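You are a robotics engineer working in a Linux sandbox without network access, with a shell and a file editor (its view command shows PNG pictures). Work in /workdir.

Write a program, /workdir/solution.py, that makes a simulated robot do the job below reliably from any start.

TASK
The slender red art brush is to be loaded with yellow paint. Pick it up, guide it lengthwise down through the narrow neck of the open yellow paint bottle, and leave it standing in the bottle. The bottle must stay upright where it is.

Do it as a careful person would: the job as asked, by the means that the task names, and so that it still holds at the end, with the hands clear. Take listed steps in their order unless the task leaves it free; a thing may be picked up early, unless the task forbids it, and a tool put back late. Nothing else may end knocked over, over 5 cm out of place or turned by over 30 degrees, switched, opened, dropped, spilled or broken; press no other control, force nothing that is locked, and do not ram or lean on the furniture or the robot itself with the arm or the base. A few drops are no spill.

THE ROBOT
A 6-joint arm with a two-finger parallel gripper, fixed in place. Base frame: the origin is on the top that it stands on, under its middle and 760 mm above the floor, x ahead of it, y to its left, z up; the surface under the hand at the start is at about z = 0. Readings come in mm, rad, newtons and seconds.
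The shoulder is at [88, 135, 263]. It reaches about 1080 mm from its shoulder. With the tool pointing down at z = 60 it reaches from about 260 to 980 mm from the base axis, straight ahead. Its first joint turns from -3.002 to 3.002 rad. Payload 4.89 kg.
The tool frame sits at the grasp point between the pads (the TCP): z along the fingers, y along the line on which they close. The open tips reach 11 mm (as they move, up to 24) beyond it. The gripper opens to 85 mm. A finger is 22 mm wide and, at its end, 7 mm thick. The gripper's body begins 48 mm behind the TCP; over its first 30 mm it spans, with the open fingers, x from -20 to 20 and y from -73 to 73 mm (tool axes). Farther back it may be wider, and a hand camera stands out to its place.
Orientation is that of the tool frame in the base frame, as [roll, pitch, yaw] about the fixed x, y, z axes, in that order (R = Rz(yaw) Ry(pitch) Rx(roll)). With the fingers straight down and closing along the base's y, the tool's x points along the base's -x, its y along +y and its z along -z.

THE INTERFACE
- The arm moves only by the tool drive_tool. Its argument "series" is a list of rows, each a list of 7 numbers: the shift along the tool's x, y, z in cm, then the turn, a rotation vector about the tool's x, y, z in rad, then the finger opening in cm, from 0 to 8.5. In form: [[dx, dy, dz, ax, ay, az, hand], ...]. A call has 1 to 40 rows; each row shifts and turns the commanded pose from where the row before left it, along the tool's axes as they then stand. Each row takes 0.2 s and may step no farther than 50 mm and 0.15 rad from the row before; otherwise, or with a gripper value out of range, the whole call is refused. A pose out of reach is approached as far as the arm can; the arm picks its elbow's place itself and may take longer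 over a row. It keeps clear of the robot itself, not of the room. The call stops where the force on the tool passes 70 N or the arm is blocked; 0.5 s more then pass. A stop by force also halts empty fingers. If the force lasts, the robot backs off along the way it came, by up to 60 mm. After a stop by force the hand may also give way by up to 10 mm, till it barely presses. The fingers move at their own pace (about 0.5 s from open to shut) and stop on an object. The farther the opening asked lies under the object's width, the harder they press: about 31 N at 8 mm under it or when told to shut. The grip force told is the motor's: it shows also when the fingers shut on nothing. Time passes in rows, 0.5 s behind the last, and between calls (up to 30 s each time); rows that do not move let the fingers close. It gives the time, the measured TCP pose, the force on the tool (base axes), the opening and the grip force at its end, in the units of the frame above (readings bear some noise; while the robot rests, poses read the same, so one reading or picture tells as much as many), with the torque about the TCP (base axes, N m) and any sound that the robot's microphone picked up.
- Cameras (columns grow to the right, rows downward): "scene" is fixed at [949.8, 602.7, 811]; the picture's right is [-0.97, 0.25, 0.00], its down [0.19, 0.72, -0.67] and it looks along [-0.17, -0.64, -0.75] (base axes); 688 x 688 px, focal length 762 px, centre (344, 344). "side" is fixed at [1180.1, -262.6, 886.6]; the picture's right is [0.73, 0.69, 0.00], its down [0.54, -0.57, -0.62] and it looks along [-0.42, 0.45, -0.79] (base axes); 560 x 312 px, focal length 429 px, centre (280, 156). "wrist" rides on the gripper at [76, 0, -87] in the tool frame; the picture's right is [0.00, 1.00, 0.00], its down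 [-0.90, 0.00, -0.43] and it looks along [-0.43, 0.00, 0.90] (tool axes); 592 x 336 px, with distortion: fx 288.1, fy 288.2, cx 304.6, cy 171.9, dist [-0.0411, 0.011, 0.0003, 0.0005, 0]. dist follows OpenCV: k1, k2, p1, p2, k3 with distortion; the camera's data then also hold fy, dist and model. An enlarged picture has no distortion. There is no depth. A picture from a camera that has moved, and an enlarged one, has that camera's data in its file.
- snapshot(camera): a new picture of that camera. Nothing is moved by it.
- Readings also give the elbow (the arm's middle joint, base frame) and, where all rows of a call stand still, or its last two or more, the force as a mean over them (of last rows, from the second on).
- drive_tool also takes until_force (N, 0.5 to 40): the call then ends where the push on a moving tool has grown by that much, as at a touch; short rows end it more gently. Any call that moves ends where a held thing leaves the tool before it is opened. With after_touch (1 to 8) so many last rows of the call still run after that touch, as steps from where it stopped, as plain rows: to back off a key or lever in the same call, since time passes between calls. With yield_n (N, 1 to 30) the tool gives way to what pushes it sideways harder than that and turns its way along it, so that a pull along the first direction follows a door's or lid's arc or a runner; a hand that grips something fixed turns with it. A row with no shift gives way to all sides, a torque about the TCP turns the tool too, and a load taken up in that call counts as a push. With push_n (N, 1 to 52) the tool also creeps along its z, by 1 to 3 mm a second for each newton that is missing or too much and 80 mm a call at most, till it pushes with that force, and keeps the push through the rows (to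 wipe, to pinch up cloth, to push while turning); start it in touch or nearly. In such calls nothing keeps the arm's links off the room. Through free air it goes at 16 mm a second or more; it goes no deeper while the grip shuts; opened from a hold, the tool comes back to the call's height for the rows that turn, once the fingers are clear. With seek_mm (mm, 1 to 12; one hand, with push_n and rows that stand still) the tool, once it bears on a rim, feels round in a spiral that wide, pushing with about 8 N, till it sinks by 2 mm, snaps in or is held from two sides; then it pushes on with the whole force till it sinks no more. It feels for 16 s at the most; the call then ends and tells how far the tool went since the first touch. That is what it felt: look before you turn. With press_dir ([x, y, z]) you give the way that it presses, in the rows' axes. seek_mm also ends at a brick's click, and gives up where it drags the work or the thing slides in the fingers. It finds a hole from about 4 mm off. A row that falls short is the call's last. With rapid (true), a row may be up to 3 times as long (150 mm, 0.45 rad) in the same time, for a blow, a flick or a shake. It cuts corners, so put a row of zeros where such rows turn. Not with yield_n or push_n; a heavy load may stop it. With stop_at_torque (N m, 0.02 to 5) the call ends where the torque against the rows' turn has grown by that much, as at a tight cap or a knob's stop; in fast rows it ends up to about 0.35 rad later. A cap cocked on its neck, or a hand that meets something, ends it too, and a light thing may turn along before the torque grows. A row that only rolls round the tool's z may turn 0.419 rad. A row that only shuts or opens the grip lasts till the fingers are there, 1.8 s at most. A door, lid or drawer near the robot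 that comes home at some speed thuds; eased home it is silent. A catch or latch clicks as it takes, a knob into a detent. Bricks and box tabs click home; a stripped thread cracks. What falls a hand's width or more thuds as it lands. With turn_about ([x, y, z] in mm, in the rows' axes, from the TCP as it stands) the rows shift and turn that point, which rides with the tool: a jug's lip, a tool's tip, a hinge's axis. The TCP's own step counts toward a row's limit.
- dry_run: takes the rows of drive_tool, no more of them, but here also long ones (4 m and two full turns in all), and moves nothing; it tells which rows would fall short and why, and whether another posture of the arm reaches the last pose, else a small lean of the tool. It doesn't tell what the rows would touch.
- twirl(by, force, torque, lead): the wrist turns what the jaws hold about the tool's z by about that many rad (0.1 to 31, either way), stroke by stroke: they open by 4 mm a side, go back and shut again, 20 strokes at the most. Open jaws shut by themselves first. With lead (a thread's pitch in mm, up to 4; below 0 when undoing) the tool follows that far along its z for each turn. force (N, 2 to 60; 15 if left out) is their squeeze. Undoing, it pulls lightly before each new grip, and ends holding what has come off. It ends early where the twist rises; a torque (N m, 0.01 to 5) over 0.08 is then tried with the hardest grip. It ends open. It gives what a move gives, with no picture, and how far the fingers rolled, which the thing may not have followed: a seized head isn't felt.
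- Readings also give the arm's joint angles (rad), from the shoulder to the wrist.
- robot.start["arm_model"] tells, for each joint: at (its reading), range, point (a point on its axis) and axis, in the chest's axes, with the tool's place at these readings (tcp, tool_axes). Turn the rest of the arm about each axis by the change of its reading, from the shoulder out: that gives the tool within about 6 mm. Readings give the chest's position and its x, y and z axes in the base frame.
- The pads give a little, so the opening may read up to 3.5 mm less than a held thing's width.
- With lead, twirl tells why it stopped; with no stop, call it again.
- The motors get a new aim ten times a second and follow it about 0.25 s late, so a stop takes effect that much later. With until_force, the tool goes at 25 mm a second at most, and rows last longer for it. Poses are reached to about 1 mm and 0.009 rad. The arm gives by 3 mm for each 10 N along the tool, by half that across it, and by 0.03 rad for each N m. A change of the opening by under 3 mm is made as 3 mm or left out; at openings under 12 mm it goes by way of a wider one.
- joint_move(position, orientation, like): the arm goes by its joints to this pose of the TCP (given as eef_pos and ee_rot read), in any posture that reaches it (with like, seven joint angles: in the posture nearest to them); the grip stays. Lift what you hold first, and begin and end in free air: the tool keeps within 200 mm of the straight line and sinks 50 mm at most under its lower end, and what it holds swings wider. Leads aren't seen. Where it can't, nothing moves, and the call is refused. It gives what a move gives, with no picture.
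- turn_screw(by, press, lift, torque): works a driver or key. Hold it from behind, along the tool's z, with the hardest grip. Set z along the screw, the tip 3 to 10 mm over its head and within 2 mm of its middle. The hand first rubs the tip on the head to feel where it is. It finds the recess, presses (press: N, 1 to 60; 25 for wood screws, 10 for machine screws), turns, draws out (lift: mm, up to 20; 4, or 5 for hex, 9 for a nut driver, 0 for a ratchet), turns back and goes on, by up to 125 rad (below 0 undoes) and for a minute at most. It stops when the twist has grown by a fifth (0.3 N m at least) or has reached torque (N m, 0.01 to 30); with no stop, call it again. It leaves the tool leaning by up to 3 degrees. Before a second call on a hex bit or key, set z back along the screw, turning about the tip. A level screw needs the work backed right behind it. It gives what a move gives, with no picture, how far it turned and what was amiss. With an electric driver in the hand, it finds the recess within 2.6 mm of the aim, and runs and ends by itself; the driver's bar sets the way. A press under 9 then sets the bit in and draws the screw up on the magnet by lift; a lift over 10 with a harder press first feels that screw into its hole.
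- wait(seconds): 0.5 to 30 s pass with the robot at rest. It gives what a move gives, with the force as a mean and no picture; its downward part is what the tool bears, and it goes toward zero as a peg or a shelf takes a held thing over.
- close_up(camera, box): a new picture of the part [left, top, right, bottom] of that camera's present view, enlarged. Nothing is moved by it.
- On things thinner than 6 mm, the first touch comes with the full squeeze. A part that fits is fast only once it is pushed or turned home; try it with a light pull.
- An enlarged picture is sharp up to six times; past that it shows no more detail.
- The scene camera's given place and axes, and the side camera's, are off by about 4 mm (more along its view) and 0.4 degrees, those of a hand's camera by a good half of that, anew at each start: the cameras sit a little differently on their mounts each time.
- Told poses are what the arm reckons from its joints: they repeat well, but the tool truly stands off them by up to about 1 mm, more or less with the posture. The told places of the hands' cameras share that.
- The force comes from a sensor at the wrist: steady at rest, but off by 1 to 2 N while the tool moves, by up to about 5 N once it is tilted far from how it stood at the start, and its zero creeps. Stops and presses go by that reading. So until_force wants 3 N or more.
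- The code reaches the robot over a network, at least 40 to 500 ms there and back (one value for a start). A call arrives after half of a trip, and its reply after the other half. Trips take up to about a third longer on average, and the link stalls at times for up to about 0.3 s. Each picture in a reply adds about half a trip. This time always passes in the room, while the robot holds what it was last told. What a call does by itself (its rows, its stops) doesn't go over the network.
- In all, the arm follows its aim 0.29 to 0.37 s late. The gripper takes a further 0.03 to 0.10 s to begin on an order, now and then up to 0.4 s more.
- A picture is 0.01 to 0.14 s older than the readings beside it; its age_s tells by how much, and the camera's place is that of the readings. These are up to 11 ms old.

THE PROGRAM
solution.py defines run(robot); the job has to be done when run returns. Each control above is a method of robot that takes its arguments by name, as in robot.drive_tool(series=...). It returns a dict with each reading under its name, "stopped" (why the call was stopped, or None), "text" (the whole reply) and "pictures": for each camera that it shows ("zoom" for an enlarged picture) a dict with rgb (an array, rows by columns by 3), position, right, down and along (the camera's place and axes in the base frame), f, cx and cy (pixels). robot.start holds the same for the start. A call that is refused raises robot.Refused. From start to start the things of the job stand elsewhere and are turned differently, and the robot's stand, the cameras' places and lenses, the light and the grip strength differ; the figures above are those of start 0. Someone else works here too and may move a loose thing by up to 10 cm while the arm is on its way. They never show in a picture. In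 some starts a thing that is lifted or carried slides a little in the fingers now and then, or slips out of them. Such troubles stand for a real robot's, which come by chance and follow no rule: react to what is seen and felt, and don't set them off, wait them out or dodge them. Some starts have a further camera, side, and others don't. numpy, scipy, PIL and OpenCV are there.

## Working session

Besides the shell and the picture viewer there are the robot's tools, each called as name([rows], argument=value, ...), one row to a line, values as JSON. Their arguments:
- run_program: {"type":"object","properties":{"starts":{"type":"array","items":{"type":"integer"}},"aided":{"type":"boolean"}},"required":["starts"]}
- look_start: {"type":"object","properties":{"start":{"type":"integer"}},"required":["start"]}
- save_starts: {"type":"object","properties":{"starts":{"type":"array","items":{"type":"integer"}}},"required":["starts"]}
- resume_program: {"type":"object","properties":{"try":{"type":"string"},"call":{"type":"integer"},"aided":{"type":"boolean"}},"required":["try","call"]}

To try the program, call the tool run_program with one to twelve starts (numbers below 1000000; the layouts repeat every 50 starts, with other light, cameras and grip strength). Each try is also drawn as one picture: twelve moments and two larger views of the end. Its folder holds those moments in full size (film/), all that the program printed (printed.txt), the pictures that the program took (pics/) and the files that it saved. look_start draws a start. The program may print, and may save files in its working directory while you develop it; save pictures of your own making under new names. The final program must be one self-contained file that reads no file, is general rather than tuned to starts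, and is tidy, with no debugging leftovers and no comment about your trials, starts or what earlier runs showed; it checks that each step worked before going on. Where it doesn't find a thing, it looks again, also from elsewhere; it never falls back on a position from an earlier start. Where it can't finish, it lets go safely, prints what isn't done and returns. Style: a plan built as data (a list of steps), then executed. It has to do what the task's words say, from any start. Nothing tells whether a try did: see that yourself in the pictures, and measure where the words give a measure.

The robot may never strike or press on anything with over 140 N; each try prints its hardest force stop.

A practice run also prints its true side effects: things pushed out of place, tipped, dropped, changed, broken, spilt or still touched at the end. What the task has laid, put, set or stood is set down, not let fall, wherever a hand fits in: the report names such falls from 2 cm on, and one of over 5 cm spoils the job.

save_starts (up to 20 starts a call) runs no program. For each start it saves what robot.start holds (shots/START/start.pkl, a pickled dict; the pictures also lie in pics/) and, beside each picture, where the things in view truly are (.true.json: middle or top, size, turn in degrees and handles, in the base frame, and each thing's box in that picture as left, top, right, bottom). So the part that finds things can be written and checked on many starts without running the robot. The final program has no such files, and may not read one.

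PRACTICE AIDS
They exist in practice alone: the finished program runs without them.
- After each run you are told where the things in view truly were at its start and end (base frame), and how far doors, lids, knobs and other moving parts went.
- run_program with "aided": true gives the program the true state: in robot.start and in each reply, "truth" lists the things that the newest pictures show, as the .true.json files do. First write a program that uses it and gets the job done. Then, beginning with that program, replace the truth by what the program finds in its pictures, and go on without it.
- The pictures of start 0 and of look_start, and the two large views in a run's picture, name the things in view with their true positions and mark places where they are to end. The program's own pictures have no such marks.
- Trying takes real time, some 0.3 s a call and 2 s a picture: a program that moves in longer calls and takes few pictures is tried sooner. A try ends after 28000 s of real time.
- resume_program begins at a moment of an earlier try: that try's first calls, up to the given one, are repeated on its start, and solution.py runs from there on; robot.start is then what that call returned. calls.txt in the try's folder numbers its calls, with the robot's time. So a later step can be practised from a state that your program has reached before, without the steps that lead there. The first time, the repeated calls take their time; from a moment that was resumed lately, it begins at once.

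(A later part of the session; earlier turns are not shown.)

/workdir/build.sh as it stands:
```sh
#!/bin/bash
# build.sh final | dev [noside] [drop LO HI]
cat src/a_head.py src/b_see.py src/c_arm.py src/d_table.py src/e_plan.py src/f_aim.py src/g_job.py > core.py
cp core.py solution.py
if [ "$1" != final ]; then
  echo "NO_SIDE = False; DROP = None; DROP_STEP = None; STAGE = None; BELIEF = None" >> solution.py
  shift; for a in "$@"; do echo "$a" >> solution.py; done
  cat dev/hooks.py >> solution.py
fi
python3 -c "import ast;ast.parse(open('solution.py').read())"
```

```bash
cd /workdir && for s in 12 34 29; do echo "== $s"; cat runs/020_start$s/printed.txt | head -60; echo; head -c 3500 runs/020_start$s/log.txt; done
```

```text
== 12
bring it to the bottle: the brush has slipped out of the fingers
find the brush: no camera sees the red brush
find the brush: no camera sees the red brush
find the brush: no camera sees the red brush
find the brush: no camera sees the red brush
find the brush: no camera sees the red brush
Not done: the brush has not been seen standing in the bottle; gave up at: find the brush

STEP find the bottle
STEP find the brush
  #4 drive t=8 23 [922.8, 53.2, 229.4] w 85.1 F [-0.7, -0.3, 0.7]  
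  #6 drive t=9 2 [894.5, 24.5, 229.7] w 85.1 F [-0.1, 0.1, 0.3]  
  TRI #7 near [953.   -5.5   4.7] None  tilt 0
  FOUND [1017.4   76.3    4.7] -129.6 centre err [-0.4 -1.4 -0.3] true yaw -129.0 z [0.0, 10.0]
STEP survey the table
  #8 drive t=14 7 [714.2, -33.5, 353.2] w 85.1 F [0.2, 0.0, 0.1]  
  #10 drive t=15 2 [673.8, -33.8, 353.1] w 85.1 F [0.4, -0.7, 0.1]  
  #13 drive t=19 9 [874.6, 181.4, 395.4] w 85.1 F [-1.4, -0.6, 0.6]  
  #15 drive t=21 2 [854.4, 146.5, 394.8] w 85.1 F [-1.4, 0.3, 0.6]  
  #17 drive t=27 20 [822.4, -43.3, 431.7] w 85.1 F [-0.4, 0.0, 0.1]  
  #19 drive t=28 2 [812.2, -5.2, 432.1] w 85.1 F [-0.3, -0.8, 0.1]  
STEP lay the brush ready
  GRIP st 125 skew 0 flip 0 lean -8 open 20 room,gap [70.1 33.2]
  #21 drive t=33 9 [937.6, -20.6, 135.0] w 20.0 F [-0.6, 0.0, 0.2]  
  LOOK #24 [1019.    81.4    4.7] -129.9 centre err [ 0.8  4.1 -0.3] true yaw -129.0 z [0.0, 10.0]
  #25 drive t=35 5 [937.8, -14.8, 70.4] w 20.0 F [-0.6, -0.3, 0.7]  
  LOOK #26 [1018.6   81.7    4.7] -129.6 centre err [ 0.8  4.1 -0.3] true yaw -129.0 z [0.0, 10.0]
  #27 drive t=38 9 [939.0, -15.0, 30.2] w 20.0 F [0.0, -0.3, 0.2]  
  LOOK #28 [1018.6   81.7    4.7] -129.5 centre err [ 1.   4.  -0.3] true yaw -129.0 z [0.0, 10.0]
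  #29 drive t=41 8 [939.1, -15.4, 25.5] w 20.4 F [-0.1, -0.2, 0.8] stopped in row 8: the force on the tool changed by as much a 
  #30 drive t=42 1 [939.1, -15.4, 25.5] w 20.4 F [-0.3, -0.2, 0.6]  
  #31 drive t=43 2 [939.3, -15.4, 25.7] w 8.9 F [-0.3, -0.1, 1.0]  
  #32 drive t=45 4 [938.6, -15.5, 70.1] w 8.9 F [-0.3, -0.1, -0.8]  
  #33 drive t=48 11 [806.7, 39.0, 70.9] w 8.9 F [0.7, -0.7, 0.1]  
  #34 drive t=50 4 [806.7, 38.8, 30.0] w 8.9 F [0.2, -0.6, 0.2]  
  #35 drive t=52 8 [807.0, 38.7, 25.6] w 8.9 F [0.2, -0.6, 0.3] stopped in row 8: the force on the tool changed by as much a 
  #36 drive t=53 1 [807.0, 38.7, 25.6] w 8.9 F [0.0, -0.7, 0.3]  
  #37 drive t=54 2 [807.0, 38.7, 25.6] w 23.7 F [0.2, -0.6, 0.2]  
  #38 drive t=56 5 [806.6, 38.7, 96.5] w 23.7 F [-0.3, -0.2, -0.7]  
  #39 drive t=58 8 [834.9, 104.8, 229.0] w 85.1 F [-0.1, -0.7, 0.0]  
  #41 drive t=59 2 [796.7, 114.6, 228.6] w 85.1 F [0.2, -1.1, -0.1]  
  TRI #42 near [800.   50.    4.7] (array([742.7, 145.7,   4. ]), array([ 49.9, -86.7,   1.3])) centre err [-3.2  2.2  0.4] true yaw -60.0 z [0.0, 10.0] tilt 0
STEP pick up the brush
  GRIP st 48 skew 0 flip 0 lean 40 open 24 room,gap [99.5 18.9]
  #43 drive t=64 8 [762.4, 109.8, 136.5] w 24.1 F [-1.3, -0.3, 0.8]  
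  LOOK #46 [744.1 143.5   4.7] -60.3 centre err [-2.2 -0.3 -0.3] true yaw -60.0 z [0.0, 10.0]
  #47 drive t=67 5 [765.0, 107.4, 70.4] w 24.1 F [-1.1, -0.4, 0.9]  
  LOOK #48 [743.9 143.4   4.7] -60.3 centre err [-2.3 -0.3 -0.3] true yaw -60.0 z [0.0, 10.0]
  #49 drive t=70 9 [764.6, 108.1, 29.4] w 24.1 F [-1.4, -0.2, 0.9]  
  LOOK #50 [744.3 142.4   4.7] -60.3 centre err [-1.9 -1.3 -0.3] true yaw -60.0 z [0.0, 10.0]
  #51 drive t=72 7 [764.9, 108.2, 25.3] w 24.1 F [-1.2, -0.7, 1.3] stopped in row 7: the force on the tool changed by as much a 
  #52 drive t=73 1 [764.9, 108.2, 25.3] w 24.1 F [-1.2, -0.3, 1.4]  
  #53 drive t=75 2 [764.8, 108.2, 25.5] w 5.2 F [-1.9, -0.7, 1.4]  
  #54 drive t=76 4 [764.3, 108.0, 70.5] w 5.2 F [-1.5, -0.4, -0.2]  
STEP bring it to the bottle
  TEST DROP in bring it to the bottle [681.5, -29.9, 317.4] None
  #56 drive t=84 2 [681.5, -29.9, 317.3] w 0.0 F [-1== 34
bring it to the bottle: the brush has slipped out of the fingers
pick up the brush: the brush has slipped out of the fingers
pick up the brush: the fingers did not get the brush between them
lay the brush ready: the brush has slipped out of the fingers
bring it to the bottle: the brush has slipped out of the fingers
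pick up the brush: the brush has slipped out of the fingers
pick up the brush: the brush has slipped out of the fingers
pick up the brush: the brush has slipped out of the fingers
aim at the mouth: the cameras disagree about the brush and the mouth
The brush stands in the yellow paint bottle.

STEP find the bottle
STEP find the brush
  #4 drive t=7 15 [870.6, 14.1, 237.6] w 85.2 F [0.1, -0.2, 0.1]  
  #6 drive t=8 2 [842.1, 42.8, 237.6] w 85.2 F [0.4, -0.1, 0.1]  
  TRI #7 near [856.2  27.8   4.7] None  tilt 0
  FOUND [789.8 106.9   4.7] -50.1 centre err [-0.  -0.4 -0.3] true yaw -50.0 z [0.0, 10.0]
STEP survey the table
  #8 drive t=13 8 [709.3, 277.0, 354.1] w 85.2 F [-0.8, -0.6, 0.7]  
  #10 drive t=15 2 [669.7, 277.0, 354.2] w 85.2 F [-0.3, -0.6, 0.8]  
  #13 drive t=19 7 [755.0, 169.6, 427.7] w 85.2 F [-0.4, -0.2, 0.7]  
  #15 drive t=20 2 [726.5, 141.8, 427.2] w 85.2 F [-0.1, -0.4, 0.4]  
STEP lay the brush ready
STEP pick up the brush
  GRIP st 48 skew 7 flip 0 lean 30 open 24 room,gap [127.2  21.6]
  #17 drive t=24 8 [817.9, 71.7, 136.6] w 24.0 F [0.0, -0.7, 1.9]  
  LOOK #19 [790.6 108.9   4.7] -50.6 centre err [ 0.1  1.  -0.3] true yaw -50.0 z [0.0, 10.0]
  #20 drive t=26 5 [819.5, 74.1, 71.2] w 23.6 F [0.7, -1.0, 2.1]  
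  LOOK #21 [791.4 108.2   4.7] -50.5 centre err [ 0.9  0.4 -0.3] true yaw -50.0 z [0.0, 10.0]
  #22 drive t=29 9 [820.5, 72.3, 30.5] w 24.0 F [0.6, -0.5, 1.5]  
  LOOK #23 [791.3 108.2   4.7] -50.5 centre err [ 0.8  0.3 -0.3] true yaw -50.0 z [0.0, 10.0]
  #24 drive t=31 8 [820.3, 73.4, 26.2] w 24.0 F [0.5, -1.3, 2.8] stopped in row 8: the force on the tool changed by as much a 
  #25 drive t=32 1 [820.3, 73.5, 26.2] w 24.0 F [0.2, -1.0, 2.4]  
  #26 drive t=34 2 [819.8, 72.5, 26.4] w 5.2 F [0.1, -0.5, 1.9]  
  #27 drive t=35 4 [819.9, 72.5, 71.4] w 5.2 F [0.2, -0.8, 1.1]  
STEP bring it to the bottle
  #28 drive t=41 18 [593.6, 156.6, 306.4] w 0.0 F [6.1, 0.0, -0.3] stopped in row 18: the held thing left the tool; the command 
bring it to the bottle: the brush has slipped out of the fingers
STEP find the brush
  #29 drive t=42 4 [539.8, 111.6, 299.2] w 85.2 F [4.3, 0.3, 0.2]  
  #31 drive t=44 2 [519.6, 146.3, 299.5] w 85.2 F [4.3, -0.2, 0.1]  
  TRI #32 near [607.6 173.3 179.7] None  tilt 126
  #34 drive t=51 21 [512.8, 345.5, 228.1] w 85.2 F [0.6, -0.6, 0.7]  
  #36 drive t=52 2 [502.5, 307.1, 228.6] w 85.2 F [0.6, -0.2, 0.3]  
  TRI #37 near [567.9 311.1   4.7] (array([538.2, 415. ,   6.8]), array([ 28.9, -95.7,   3.8])) centre err [-1.3  3.3  7.1] true yaw -74.0 z [-7.0, 14.0] tilt 126
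  FOUND [537.3 418.2   4.7] -73.1 centre err [-1.9  6.6  0.7] true yaw -74.0 z [-7.0, 14.0]
STEP survey the table
  #38 drive t=57 6 [638.1, 246.9, 403.7] w 85.2 F [0.7, -0.5, 0.2]  
  #40 drive t=58 2 [627.8, 209.2, 403.9] w 85.2 F [0.9, -0.3, 0.9]  
  #43 drive t=62 7 [465.6, 419.3, 427.0] w 85.2 F [1.4, -0.3, 0.0]  
  #45 drive t=63 2 [476.5, 380.2, 427.3] w 85.2 F [1.2, 0.0, -0.4]  
STEP lay the brush ready
STEP pick up the brush
  GRIP st 48 skew 0 flip 0 lean 40 open 24 room,gap [100.5  25.7]
  #47 drive t=68 14 [547.2, 378.8, 135.2] w 24.4 F [-0.7, -1.3, 2.4]  
  LOOK #50 [539.2 412.5   4.7] -73.2 centre err [-0.3  0.8  0.7] true yaw -74.0 z [-7.0, 14.0]
  #51 drive t=71 5 [551.0, 373.2, 70.4] w 24.4 F [-1.0, -1.4, 2.4]  
  LOOK #52 [539.1 412.5   4.7] -73.2 centre err [-0.4  0.8  0.7] true yaw -74.0 z [-7.0, 14.0]
  #53 drive t=73 9 [551.1, 373.0, 29.6] w 24.4 F [-1.0, -1.4, 2.4]  
  LOOK #54 [540.  410.7   4.7] -73.2 centre err [ 0.6 -1.   0.7] true yaw -74.0 z [-7.0, 14.0]
  #55 drive t=76 8 [551.0, 372.0, 26.3] w 24.4 F [-0.5, -1.3, 3.2] stopped in row 6: the force on the tool changed by as much a 
  #56 drive t=76 1 [551.0, 372.3, 27.2] w 24.4 F [-0.7, -1.1, 2.7]  
  #57 drive t=78 2 [551.0, 372.3, 27== 29
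pick up the brush: the brush no longer lies where it was seen
bring it to the bottle: the brush has slipped out of the fingers
The brush stands in the yellow paint bottle.

STEP find the bottle
STEP find the brush
  #4 drive t=6 14 [793.5, -44.5, 228.9] w 85.2 F [0.1, 0.3, 0.2]  
  #6 drive t=9 2 [832.3, -34.4, 229.1] w 85.2 F [0.1, -0.1, 0.2]  
  TRI #7 near [796.1  20.6   4.7] (array([735.6, -74.7,  -0.9]), array([54.2, 84. ,  2.3])) centre err [ 0.5 -1.2 -3.3] true yaw 57.0 z [0.0, 10.0] tilt 0
  FOUND [735.6 -75.5   4.7] 57.3 centre err [ 0.4 -1.8 -0.3] true yaw 57.0 z [0.0, 10.0]
STEP survey the table
  #8 drive t=14 9 [556.9, -147.5, 353.1] w 85.2 F [-0.1, -0.5, -0.1]  
  #10 drive t=16 2 [595.7, -157.8, 353.4] w 85.2 F [-0.3, -0.3, 0.3]  
  #13 drive t=20 9 [663.6, -73.6, 426.9] w 85.2 F [-0.5, -0.1, -0.3]  
  #15 drive t=21 2 [673.2, -112.2, 426.7] w 85.2 F [-0.1, -0.3, -0.2]  
STEP lay the brush ready
STEP pick up the brush
  GRIP st 48 skew 7 flip 0 lean 35 open 24 room,gap [103.8  17.1]
  #17 drive t=25 8 [760.1, -39.9, 136.2] w 23.6 F [-0.1, -0.7, 0.1]  
  LOOK #20 [734.  -75.6   4.7] 57.0 centre err [-0.8 -2.3 -0.3] true yaw 57.0 z [0.0, 10.0]
  #21 drive t=27 5 [757.9, -39.8, 70.7] w 23.6 F [0.0, -0.9, -0.1]  
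  LOOK #22 [734.  -75.6   4.7] 57.0 centre err [-55.8 -25.3  -0.3] true yaw 53.0 z [0.0, 10.0]
pick up the brush: the brush no longer lies where it was seen
  #23 drive t=29 4 [757.7, -40.1, 130.2] w 23.6 F [-0.3, -0.8, -0.6]  
STEP find the brush
  #24 drive t=31 6 [731.6, 4.8, 229.1] w 85.2 F [-0.2, -0.9, -0.6]  
  #26 drive t=32 2 [751.5, -29.1, 228.7] w 85.2 F [-0.1, -0.3, -0.1]  
  TRI #27 near [795.2  18.7   4.7] (array([811.5, -29. ,   3.5]), array([64.2, 76.6,  2.6])) centre err [-1.3 -0.8  1.5] true yaw 50.0 z [0.0, 10.0] tilt 0
  #29 drive t=38 5 [867.8, 66.4, 238.5] w 85.2 F [0.0, -0.3, -0.2]  
  #31 drive t=39 2 [902.4, 46.7, 237.9] w 85.2 F [0.2, -0.1, 0.1]  
  TRI #32 near [886.4  58.9   4.7] (array([811.9, -30.5,   1.9]), array([64.2, 76.6,  2.4])) centre err [-0.8 -2.3 -0.5] true yaw 50.0 z [0.0, 10.0] tilt 0
  FOUND [811.9 -30.6   4.7] 50.0 centre err [-0.9 -2.4 -0.3] true yaw 50.0 z [0.0, 10.0]
STEP survey the table
  #33 drive t=45 12 [578.7, -110.2, 410.1] w 85.2 F [0.2, -0.3, 0.1]  
  #35 drive t=46 2 [606.5, -80.9, 410.3] w 85.2 F [0.0, -0.2, -0.1]  
  #38 drive t=50 5 [781.2, 6.3, 430.3] w 85.2 F [-0.4, -0.2, 0.2]  
  #40 drive t=51 2 [819.4, 16.2, 429.8] w 85.2 F [0.2, -0.1, -0.3]  
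STEP lay the brush ready
STEP pick up the brush
  GRIP st 48 skew 0 flip 0 lean 30 open 24 room,gap [117.2  22.3]
  #42 drive t=55 10 [841.9, 3.4, 137.4] w 23.6 F [-0.3, -0.7, -0.3]  
  LOOK #45 [811.3 -30.1   4.7] 49.9 centre err [-1.2 -2.1 -0.3] true yaw 50.0 z [0.0, 10.0]
  #46 drive t=57 5 [840.1, 4.7, 71.4] w 23.6 F [-0.3, -0.8, -0.6]  
  LOOK #47 [811.5 -29.    4.7] 49.8 centre err [-0.8 -1.1 -0.3] true yaw 50.0 z [0.0, 10.0]
  #48 drive t=60 9 [840.4, 5.4, 30.2] w 23.6 F [-0.2, -0.4, -0.1]  
  LOOK #49 [811.4 -29.    4.7] 49.8 centre err [-1.  -1.  -0.3] true yaw 50.0 z [0.0, 10.0]
  #50 drive t=62 7 [840.6, 5.5, 26.3] w 23.6 F [0.3, -0.6, 0.4] stopped in row 7: the force on the tool changed by as much a 
  #51 drive t=63 1 [840.5, 5.4, 26.3] w 23.6 F [-0.1, -0.5, -0.1]  
  #52 drive t=65 2 [840.6, 5.4, 26.5] w 5.2 F [-0.2, -0.8, 0.1]  
  #53 drive t=66 4 [840.3, 5.6, 71.4] w 5.2 F [-0.1, -0.7, -0.6]  
STEP bring it to the bottle
  TEST DROP in bring it to the bottle [840.6, 5.2, 195.0] stopped in row 5: the held thing left the tool; the commanded pose is now the measured one
  #55 drive t=70 2 [840.7, 5.2, 195.2] w 0.0 F [-0.2, -0.7, -0.7]  
bring it to the bottle: the brush h
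```

```bash
cd /workdir && ./build.sh final && tail -5 solution.py && grep -n -i "truth\|pickle\|open(\|DROP\b\|STAGE\|start [0-9]" solution.py; python3 -m pyflakes solution.py 2>&1 | head; wc solution.py
```

```text
            print(f"Not done: the brush has not been seen standing in the bottle; gave up at: {failed.name}")
            return
        if job.state != HELD and first.when == HELD:
            first = STEPS["find the brush"]
    print("The brush stands in the yellow paint bottle.")
35:FINGER_DROP = 29.0
264:    drop = np.convolve(core, np.r_[-np.ones(4), 0, np.ones(4)] / 4, "same")
265:    drop *= (np.abs(station - HANDLE_LENGTH) < 15) & ndimage.binary_erosion(seen, np.ones(9))
266:    ferrule = middle + stations[np.argmax(drop)] * along if drop.max() > 0.45 else None
1410:                lowest = min(self.tip()[2], self.hand.pose[0][2] - FINGER_DROP)
1515:        spare = self.hand.pose[0][2] - FINGER_DROP - RIM_HEIGHT
python3.13: No module named pyflakes
 1582  8909 75861 solution.py
```

run_program(starts=[35,36,37,38,39,40,41,42,43,44], aided=false)

```text
start 35: the program ran to its end; ended at 159 s after 110 calls; force stops 0; side effects: none; picture: runs/021_start35/film.png
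truly, at the start (base frame, mm): art brush middle [888.0, 34.0, 5.0], turned -67.0 degrees; yellow paint bottle middle [973.0, 223.0, 77.0], turned 10.0 degrees; pencil middle [569.0, 0.0, 4.0], turned 0.0 degrees
truly, at the end (base frame, mm): art brush middle [976.0, 227.0, 116.0], turned -103.0 degrees; yellow paint bottle middle [973.0, 223.0, 77.0], turned 10.0 degrees; white paint cup middle [865.0, 233.0, 40.0], turned 0.0 degrees; orange-tipped stir stick middle [948.0, 377.0, 54.0], turned -125.0 degrees; orange paint cup middle [955.0, 387.0, 40.0], turned 0.0 degrees; drained green cup middle [965.0, 501.0, 40.0], turned 0.0 degrees; layered paint cup middle [672.0, 386.0, 40.0], turned 0.0 degrees; teal paint cup middle [1072.0, 478.0, 40.0], turned 0.0 degrees; teal-tipped stir stick middle [1082.0, 486.0, 54.0], turned 38.0 degrees; white-tipped stir stick middle [1184.0, 244.0, 54.0], turned 45.0 degrees; nearly empty white cup middle [1175.0, 235.0, 40.0], turned 0.0 degrees; paint-stained planner sheet middle [694.0, 417.0, 0.0], its own corners [[531.0, 212.0, 0.0], [840.0, 199.0, 0.0], [857.0, 623.0, 0.0], [549.0, 636.0, 0.0]], 100% lying open; yellow paint bottle cap middle [580.0, 130.0, 9.0], turned 0.0 degrees
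bring it to the bottle: the brush has slipped out of the fingers
The brush stands in the yellow paint bottle.

start 36: the program ran to its end; ended at 95 s after 79 calls; force stops 0; side effects: none; picture: runs/021_start36/film.png
truly, at the start (base frame, mm): art brush middle [949.0, -33.0, 5.0], turned -44.0 degrees; yellow paint bottle middle [959.0, 259.0, 77.0], turned -60.0 degrees; torch gas wheel middle [200.0, 266.0, 162.0], turned to 0.0 degrees (shut 0.0, open 120.0)
truly, at the end (base frame, mm): art brush middle [962.0, 254.0, 116.0], turned 127.0 degrees; yellow paint bottle middle [959.0, 259.0, 77.0], turned -60.0 degrees; white paint cup middle [865.0, 233.0, 40.0], turned 0.0 degrees; orange-tipped stir stick middle [948.0, 377.0, 54.0], turned -125.0 degrees; orange paint cup middle [955.0, 387.0, 40.0], turned 0.0 degrees; layered paint cup middle [672.0, 386.0, 40.0], turned 0.0 degrees; drained green cup middle [965.0, 501.0, 40.0], turned 0.0 degrees; paint-stained planner sheet middle [694.0, 417.0, 0.0], its own corners [[531.0, 212.0, 0.0], [840.0, 199.0, 0.0], [857.0, 623.0, 0.0], [549.0, 636.0, 0.0]], 100% lying open; white-tipped stir stick middle [1184.0, 244.0, 54.0], turned 45.0 degrees; nearly empty white cup middle [1175.0, 235.0, 40.0], turned 0.0 degrees; teal paint cup middle [1072.0, 478.0, 40.0], turned 0.0 degrees; teal-tipped stir stick middle [1082.0, 486.0, 54.0], turned 38.0 degrees; yellow paint bottle cap middle [580.0, 130.0, 9.0], turned 0.0 degrees; pencil middle [661.0, 0.0, 4.0], turned 0.0 degrees
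truly, parts that move: torch gas wheel turns from 0 (shut) to 120 (open) degrees: 0 at the start, 0 to 0 on the way, 0 at the end
pick up the brush: the brush no longer lies where it was seen
The brush stands in the yellow paint bottle.

start 37: the program ran to its end; ended at 110 s after 104 calls; force stops 0; side effects: none; picture: runs/021_start37/film.png
truly, at the start (base frame, mm): art brush middle [808.0, -49.0, 5.0], turned -85.0 degrees; yellow paint bottle middle [622.0, 142.0, 77.0], turned -118.0 degrees; pencil middle [522.0, 0.0, 4.0], turned 0.0 degrees; yellow paint bottle cap middle [530.0, 130.0, 9.0], turned 0.0 degrees
truly, at the end (base frame, mm): art brush middle [624.0, 137.0, 116.0], turned 130.0 degrees; yellow paint bottle middle [622.0, 142.0, 77.0], turned -118.0 degrees; yellow paint bottle cap middle [530.0, 130.0, 9.0], turned 0.0 degrees; pencil middle [522.0, 0.0, 4.0], turned 0.0 degrees; white paint cup middle [815.0, 233.0, 40.0], turned 0.0 degrees; layered paint cup middle [622.0, 386.0, 40.0], turned 0.0 degrees
pick up the brush: the brush no longer lies where it was seen
pick up the brush: the brush has slipped out of the fingers
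The brush stands in the yellow paint bottle.

start 38: the program ran to its end; ended at 119 s after 78 calls; force stops 0; side effects: none; picture: runs/021_start38/film.png
truly, at the start (base frame, mm): art brush middle [689.0, -78.0, 5.0], turned 6.0 degrees; yellow paint bottle middle [839.0, 65.0, 77.0], turned 7.0 degrees
truly, at the end (base frame, mm): art brush middle [837.0, 70.0, 116.0], turned -67.0 degrees; yellow paint bottle middle [839.0, 65.0, 77.0], turned 7.0 degrees; white paint cup middle [865.0, 233.0, 40.0], turned 0.0 degrees; yellow paint bottle cap middle [580.0, 130.0, 9.0], turned 0.0 degrees; pencil middle [608.0, 0.0, 4.0], turned 0.0 degrees; layered paint cup middle [672.0, 386.0, 40.0], turned 0.0 degrees; orange-tipped stir stick middle [948.0, 377.0, 54.0], turned -125.0 degrees; orange paint cup middle [955.0, 387.0, 40.0], turned 0.0 degrees; paint-stained planner sheet middle [694.0, 417.0, 0.0], its own corners [[531.0, 212.0, 0.0], [840.0, 199.0, 0.0], [857.0, 623.0, 0.0], [549.0, 636.0, 0.0]], 100% lying open
pick up the brush: the brush has been moved
The brush stands in the yellow paint bottle.

start 39: the program ran to its end; ended at 73 s after 58 calls; force stops 0; side effects: none; picture: runs/021_start39/film.png
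truly, at the start (base frame, mm): art brush middle [837.0, -89.0, 5.0], turned 26.0 degrees; yellow paint bottle middle [669.0, 89.0, 77.0], turned 1.0 degrees
truly, at the end (base frame, mm): art brush middle [673.0, 89.0, 116.0], turned 179.0 degrees; yellow paint bottle middle [669.0, 89.0, 77.0], turned 1.0 degrees; yellow paint bottle cap middle [530.0, 130.0, 9.0], turned 0.0 degrees; pencil middle [604.0, 0.0, 4.0], turned 0.0 degrees; white paint cup middle [815.0, 233.0, 40.0], turned 0.0 degrees; layered paint cup middle [622.0, 386.0, 40.0], turned 0.0 degrees; paint-stained planner sheet middle [644.0, 417.0, 0.0], its own corners [[481.0, 212.0, 0.0], [790.0, 199.0, 0.0], [807.0, 623.0, 0.0], [499.0, 636.0, 0.0]], 100% lying open
truly, parts that move: torch gas wheel turns from 0 (shut) to 120 (open) degrees: 0 at the start, 0 to 0 on the way, 0 at the end
The brush stands in the yellow paint bottle.

start 40: the program ran to its end; ended at 100 s after 83 calls; force stops 0; side effects: none; picture: runs/021_start40/film.png
truly, at the start (base frame, mm): art brush middle [888.0, 26.0, 5.0], turned 154.0 degrees; yellow paint bottle middle [711.0, 125.0, 77.0], turned 84.0 degrees
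truly, at the end (base frame, mm): art brush middle [715.0, 125.0, 116.0], turned 167.0 degrees; yellow paint bottle middle [711.0, 125.0, 77.0], turned 84.0 degrees; yellow paint bottle cap middle [580.0, 130.0, 9.0], turned 0.0 degrees; pencil middle [642.0, 0.0, 4.0], turned 0.0 degrees; layered paint cup middle [672.0, 386.0, 40.0], turned 0.0 degrees; white paint cup middle [865.0, 233.0, 40.0], turned 0.0 degrees; paint-stained planner sheet middle [694.0, 417.0, 0.0], its own corners [[531.0, 212.0, 0.0], [840.0, 199.0, 0.0], [857.0, 623.0, 0.0], [549.0, 636.0, 0.0]], 100% lying open
truly, parts that move: torch gas wheel turns from 0 (shut) to 120 (open) degrees: 0 at the start, 0 to 0 on the way, 0 at the end
The brush stands in the yellow paint bottle.

start 41: the program ran to its end; ended at 73 s after 53 calls; force stops 0; side effects: none; picture: runs/021_start41/film.png
truly, at the start (base frame, mm): art brush middle [806.0, -10.0, 5.0], turned -140.0 degrees; yellow paint bottle middle [470.0, 214.0, 77.0], turned -5.0 degrees; torch gas wheel middle [200.0, 266.0, 162.0], turned to 0.0 degrees (shut 0.0, open 120.0); torch igniter button middle [200.0, 239.0, 135.0], slid to -0.0 (shut 0.0, open 6.0); gas torch middle [200.0, 292.0, 78.0], turned 0.0 degrees; butane can stem middle [100.0, 210.0, 176.0], slid to -0.0 (shut 0.0, open 3.0); yellow paint bottle cap middle [580.0, 130.0, 9.0], turned 0.0 degrees; layered paint cup middle [672.0, 386.0, 40.0], turned 0.0 degrees
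truly, at the end (base frame, mm): art brush middle [469.0, 209.0, 116.0], turned 87.0 degrees; yellow paint bottle middle [470.0, 214.0, 77.0], turned -5.0 degrees; yellow paint bottle cap middle [580.0, 130.0, 9.0], turned 0.0 degrees; torch gas wheel middle [200.0, 266.0, 162.0], turned to 0.0 degrees (shut 0.0, open 120.0); torch igniter button middle [200.0, 239.0, 135.0], slid to -0.0 (shut 0.0, open 6.0); pencil middle [309.0, 0.0, 4.0], turned 0.0 degrees; gas torch middle [200.0, 292.0, 78.0], turned 0.0 degrees; butane can stem middle [100.0, 210.0, 176.0], slid to -0.0 (shut 0.0, open 3.0); layered paint cup middle [672.0, 386.0, 40.0], turned 0.0 degrees; butane refill can middle [100.0, 210.0, 85.0], turned 12.0 degrees
truly, parts that move: torch gas wheel turns from 0 (shut) to 120 (open) degrees: 0 at the start, 0 to 0 on the way, 0 at the end; torch igniter button slides from 0 (shut) to 6 (open) mm: -0 at the start, -0 to -0 on the way, -0 at the end; butane can stem slides from 0 (shut) to 3 (open) mm: -0 at the start, -0 to -0 on the way, -0 at the end
The brush stands in the yellow paint bottle.

start 42: the program ran to its end; ended at 117 s after 85 calls; force stops 0; side effects: none; picture: runs/021_start42/film.png
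truly, at the start (base frame, mm): art brush middle [1029.0, -67.0, 5.0], turned 33.0 degrees; yellow paint bottle middle [1016.0, 56.0, 77.0], turned -116.0 degrees; pencil middle [644.0, 0.0, 4.0], turned 0.0 degrees
truly, at the end (base frame, mm): art brush middle [1014.0, 51.0, 116.0], turned 46.0 degrees; yellow paint bottle middle [1016.0, 56.0, 77.0], turned -116.0 degrees; white paint cup middle [865.0, 233.0, 40.0], turned 0.0 degrees; orange-tipped stir stick middle [948.0, 377.0, 54.0], turned -125.0 degrees; nearly empty white cup middle [1175.0, 235.0, 40.0], turned 0.0 degrees; white-tipped stir stick middle [1184.0, 244.0, 54.0], turned 45.0 degrees; orange paint cup middle [955.0, 387.0, 40.0], turned 0.0 degrees; pencil middle [644.0, 0.0, 4.0], turned 0.0 degrees
pick up the brush: the brush has slipped out of the fingers
The brush stands in the yellow paint bottle.

start 43: the program ran to its end; ended at 77 s after 58 calls; force stops 0; side effects: none; picture: runs/021_start43/film.png
truly, at the start (base frame, mm): art brush middle [765.0, -33.0, 5.0], turned -78.0 degrees; yellow paint bottle middle [880.0, 69.0, 77.0], turned -160.0 degrees; pencil middle [450.0, -41.0, 4.0], turned 0.0 degrees; yellow paint bottle cap middle [530.0, 130.0, 9.0], turned 0.0 degrees
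truly, at the end (base frame, mm): art brush middle [881.0, 64.0, 116.0], turned 108.0 degrees; yellow paint bottle middle [880.0, 69.0, 77.0], turned -160.0 degrees; white paint cup middle [815.0, 233.0, 40.0], turned 0.0 degrees; yellow paint bottle cap middle [530.0, 130.0, 9.0], turned 0.0 degrees
The brush stands in the yellow paint bottle.

start 44: the program ran to its end; ended at 115 s after 77 calls; force stops 0; side effects: none; picture: runs/021_start44/film.png
truly, at the start (base frame, mm): art brush middle [836.0, -32.0, 5.0], turned -105.0 degrees; yellow paint bottle middle [815.0, 149.0, 77.0], turned -65.0 degrees; white paint cup middle [665.0, 233.0, 40.0], turned 0.0 degrees; yellow paint bottle cap middle [380.0, 130.0, 9.0], turned 0.0 degrees; pencil middle [459.0, 0.0, 4.0], turned 0.0 degrees; layered paint cup middle [472.0, 386.0, 40.0], turned 0.0 degrees
truly, at the end (base frame, mm): art brush middle [816.0, 154.0, 116.0], turned -76.0 degrees; yellow paint bottle middle [815.0, 149.0, 77.0], turned -65.0 degrees; white paint cup middle [665.0, 233.0, 40.0], turned 0.0 degrees; orange-tipped stir stick middle [748.0, 377.0, 54.0], turned -125.0 degrees; orange paint cup middle [755.0, 387.0, 40.0], turned 0.0 degrees; white-tipped stir stick middle [984.0, 244.0, 54.0], turned 45.0 degrees; nearly empty white cup middle [975.0, 235.0, 40.0], turned 0.0 degrees; pencil middle [459.0, 0.0, 4.0], turned 0.0 degrees; layered paint cup middle [472.0, 386.0, 40.0], turned 0.0 degrees; drained green cup middle [765.0, 501.0, 40.0], turned 0.0 degrees; teal paint cup middle [872.0, 478.0, 40.0], turned 0.0 degrees; yellow paint bottle cap middle [380.0, 130.0, 9.0], turned 0.0 degrees; teal-tipped stir stick middle [882.0, 486.0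, 54.0], turned 38.0 degrees
truly, parts that move: dial turns from 0 (shut) to 355 (open) degrees: 0 at the start, 0 to 0 on the way, 0 at the end
pick up the brush: the brush no longer lies where it was seen
The brush stands in the yellow paint bottle.
```

View /workdir/runs/021_start35/film.png

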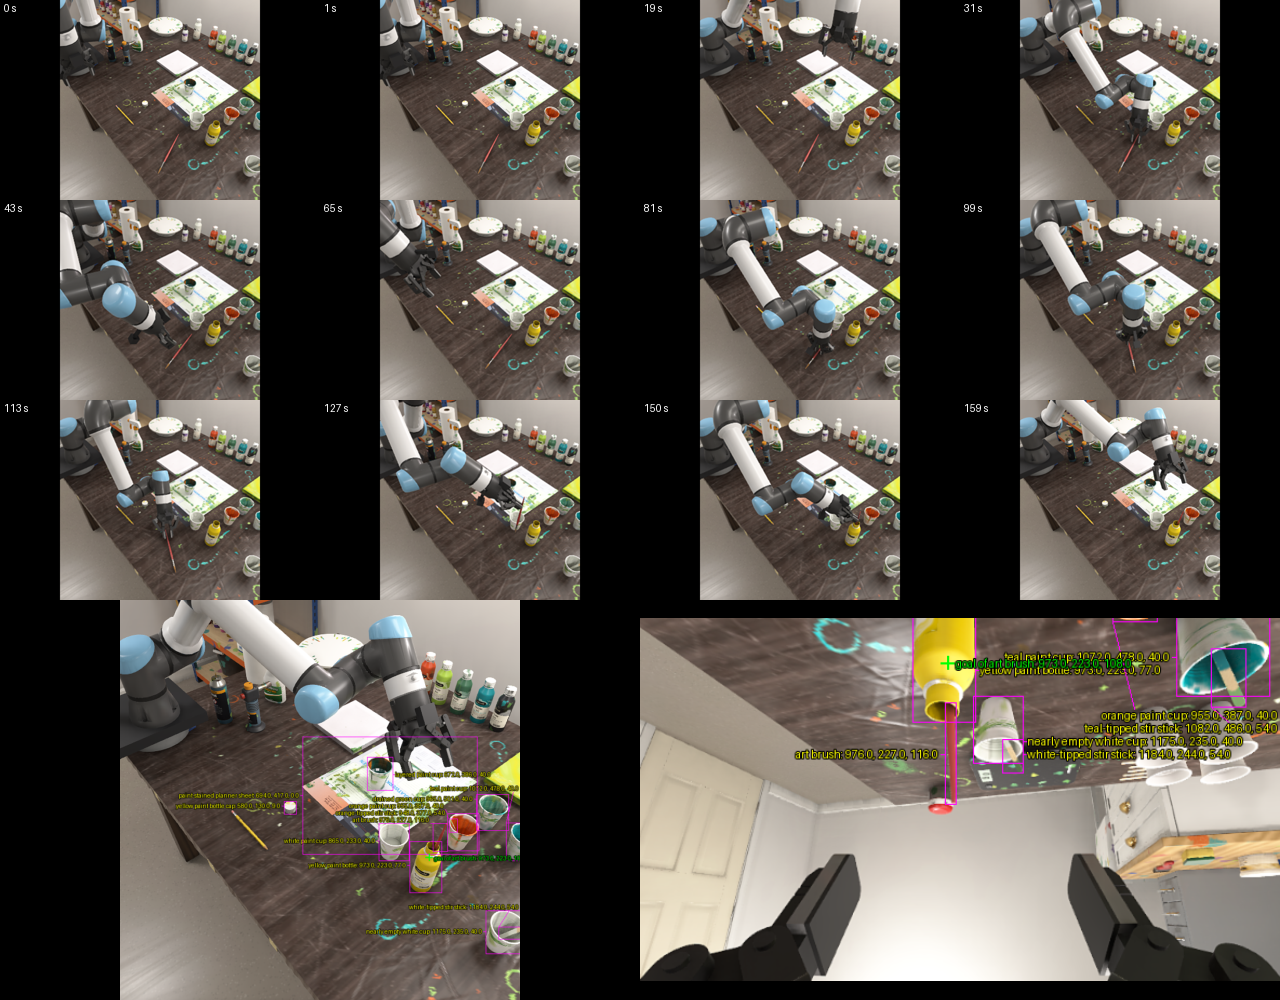

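View /workdir/runs/021_start42/film.png

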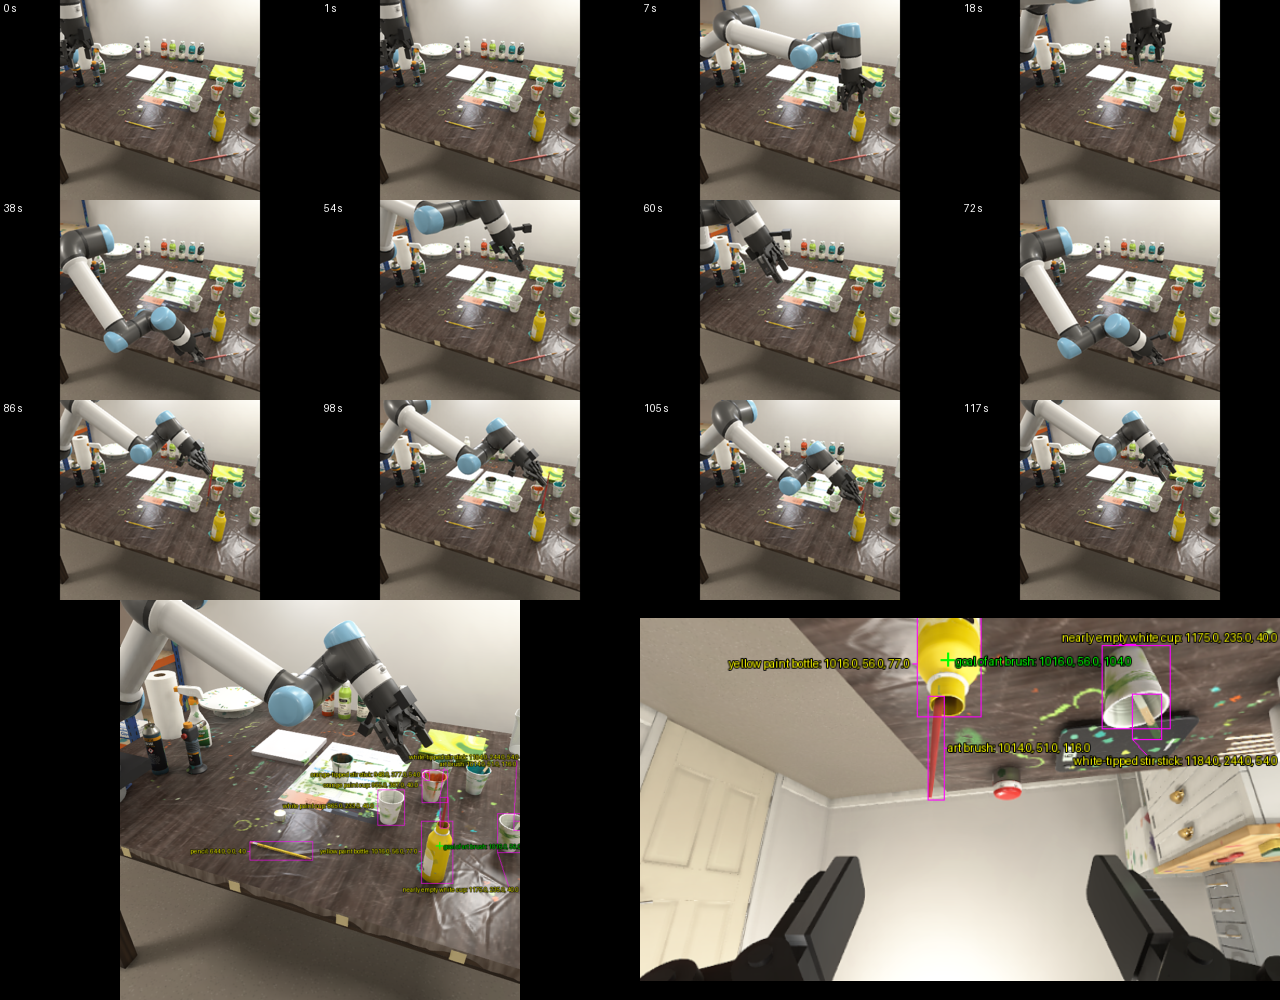

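```bash
cd /workdir && ls runs/021_start35 runs/021_start35/film; cat runs/021_start35/calls.txt | cut -c1-200 | sed -n 1,120p
```

```text
runs/021_start35:
calls.txt
film
film.png
pics
printed.txt
solution.py

runs/021_start35/film:
00_0s.png
01_1s.png
02_19s.png
03_31s.png
04_43s.png
05_65s.png
06_81s.png
07_99s.png
08_113s.png
09_127s.png
10_150s.png
11_159s.png
1 0.1 s snapshot
2 0.6 s close_up
3 1.0 s snapshot
4 5.0 s drive_tool
5 5.3 s snapshot
6 6.7 s drive_tool
7 6.9 s snapshot
8 14.0 s drive_tool
9 14.2 s snapshot
10 15.6 s drive_tool
11 15.8 s snapshot
12 17.0 s close_up
13 19.2 s drive_tool
14 19.5 s snapshot
15 20.9 s drive_tool
16 21.1 s snapshot
17 24.7 s drive_tool
18 24.9 s close_up
19 25.3 s close_up
20 25.7 s snapshot
21 27.7 s drive_tool
22 28.0 s snapshot
23 30.8 s drive_tool
24 31.0 s snapshot
25 33.4 s drive_tool
26 34.5 s drive_tool
27 36.0 s drive_tool
28 37.7 s drive_tool
29 41.0 s drive_tool
30 43.4 s drive_tool
31 43.6 s snapshot
32 45.0 s drive_tool
33 45.2 s snapshot
34 53.2 s drive_tool
35 53.5 s snapshot
36 54.8 s drive_tool
37 55.1 s snapshot
38 56.3 s close_up
39 58.7 s drive_tool
40 58.9 s snapshot
41 60.3 s drive_tool
42 60.5 s snapshot
43 63.3 s drive_tool
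44 63.5 s snapshot
45 64.9 s drive_tool
46 65.1 s snapshot
47 74.9 s drive_tool
48 75.0 s close_up
49 75.4 s close_up
50 75.8 s snapshot
51 77.8 s drive_tool
52 78.0 s snapshot
53 80.9 s drive_tool
54 81.2 s snapshot
55 83.4 s drive_tool
56 84.5 s drive_tool
57 86.0 s drive_tool
58 87.9 s drive_tool
59 90.9 s drive_tool
60 92.6 s drive_tool
61 94.8 s drive_tool
62 96.0 s drive_tool
63 97.4 s drive_tool
64 99.4 s drive_tool
65 101.2 s drive_tool
66 101.3 s snapshot
67 102.7 s drive_tool
68 103.0 s snapshot
69 106.7 s drive_tool
70 106.9 s close_up
71 107.3 s close_up
72 107.7 s snapshot
73 109.8 s drive_tool
74 110.0 s snapshot
75 112.9 s drive_tool
76 113.1 s snapshot
77 115.5 s drive_tool
78 116.6 s drive_tool
79 118.2 s drive_tool
80 119.9 s drive_tool
81 125.5 s drive_tool
82 125.7 s snapshot
83 126.2 s close_up
84 126.5 s close_up
85 127.0 s close_up
86 127.3 s close_up
87 127.7 s close_up
88 128.0 s snapshot
89 131.0 s drive_tool
90 131.2 s close_up
91 131.6 s close_up
92 132.0 s close_up
93 132.3 s close_up
94 132.6 s snapshot
95 134.7 s drive_tool
96 137.5 s drive_tool
97 137.7 s close_up
98 138.1 s close_up
99 138.5 s close_up
100 138.8 s close_up
101 139.1 s snapshot
102 142.4 s drive_tool
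103 145.1 s drive_tool
104 149.9 s drive_tool
105 151.7 s drive_tool
106 154.0 s drive_tool
107 157.0 s drive_tool
108 157.2 s snapshot
109 158.6 s drive_tool
110 158.9 s snapshot
```

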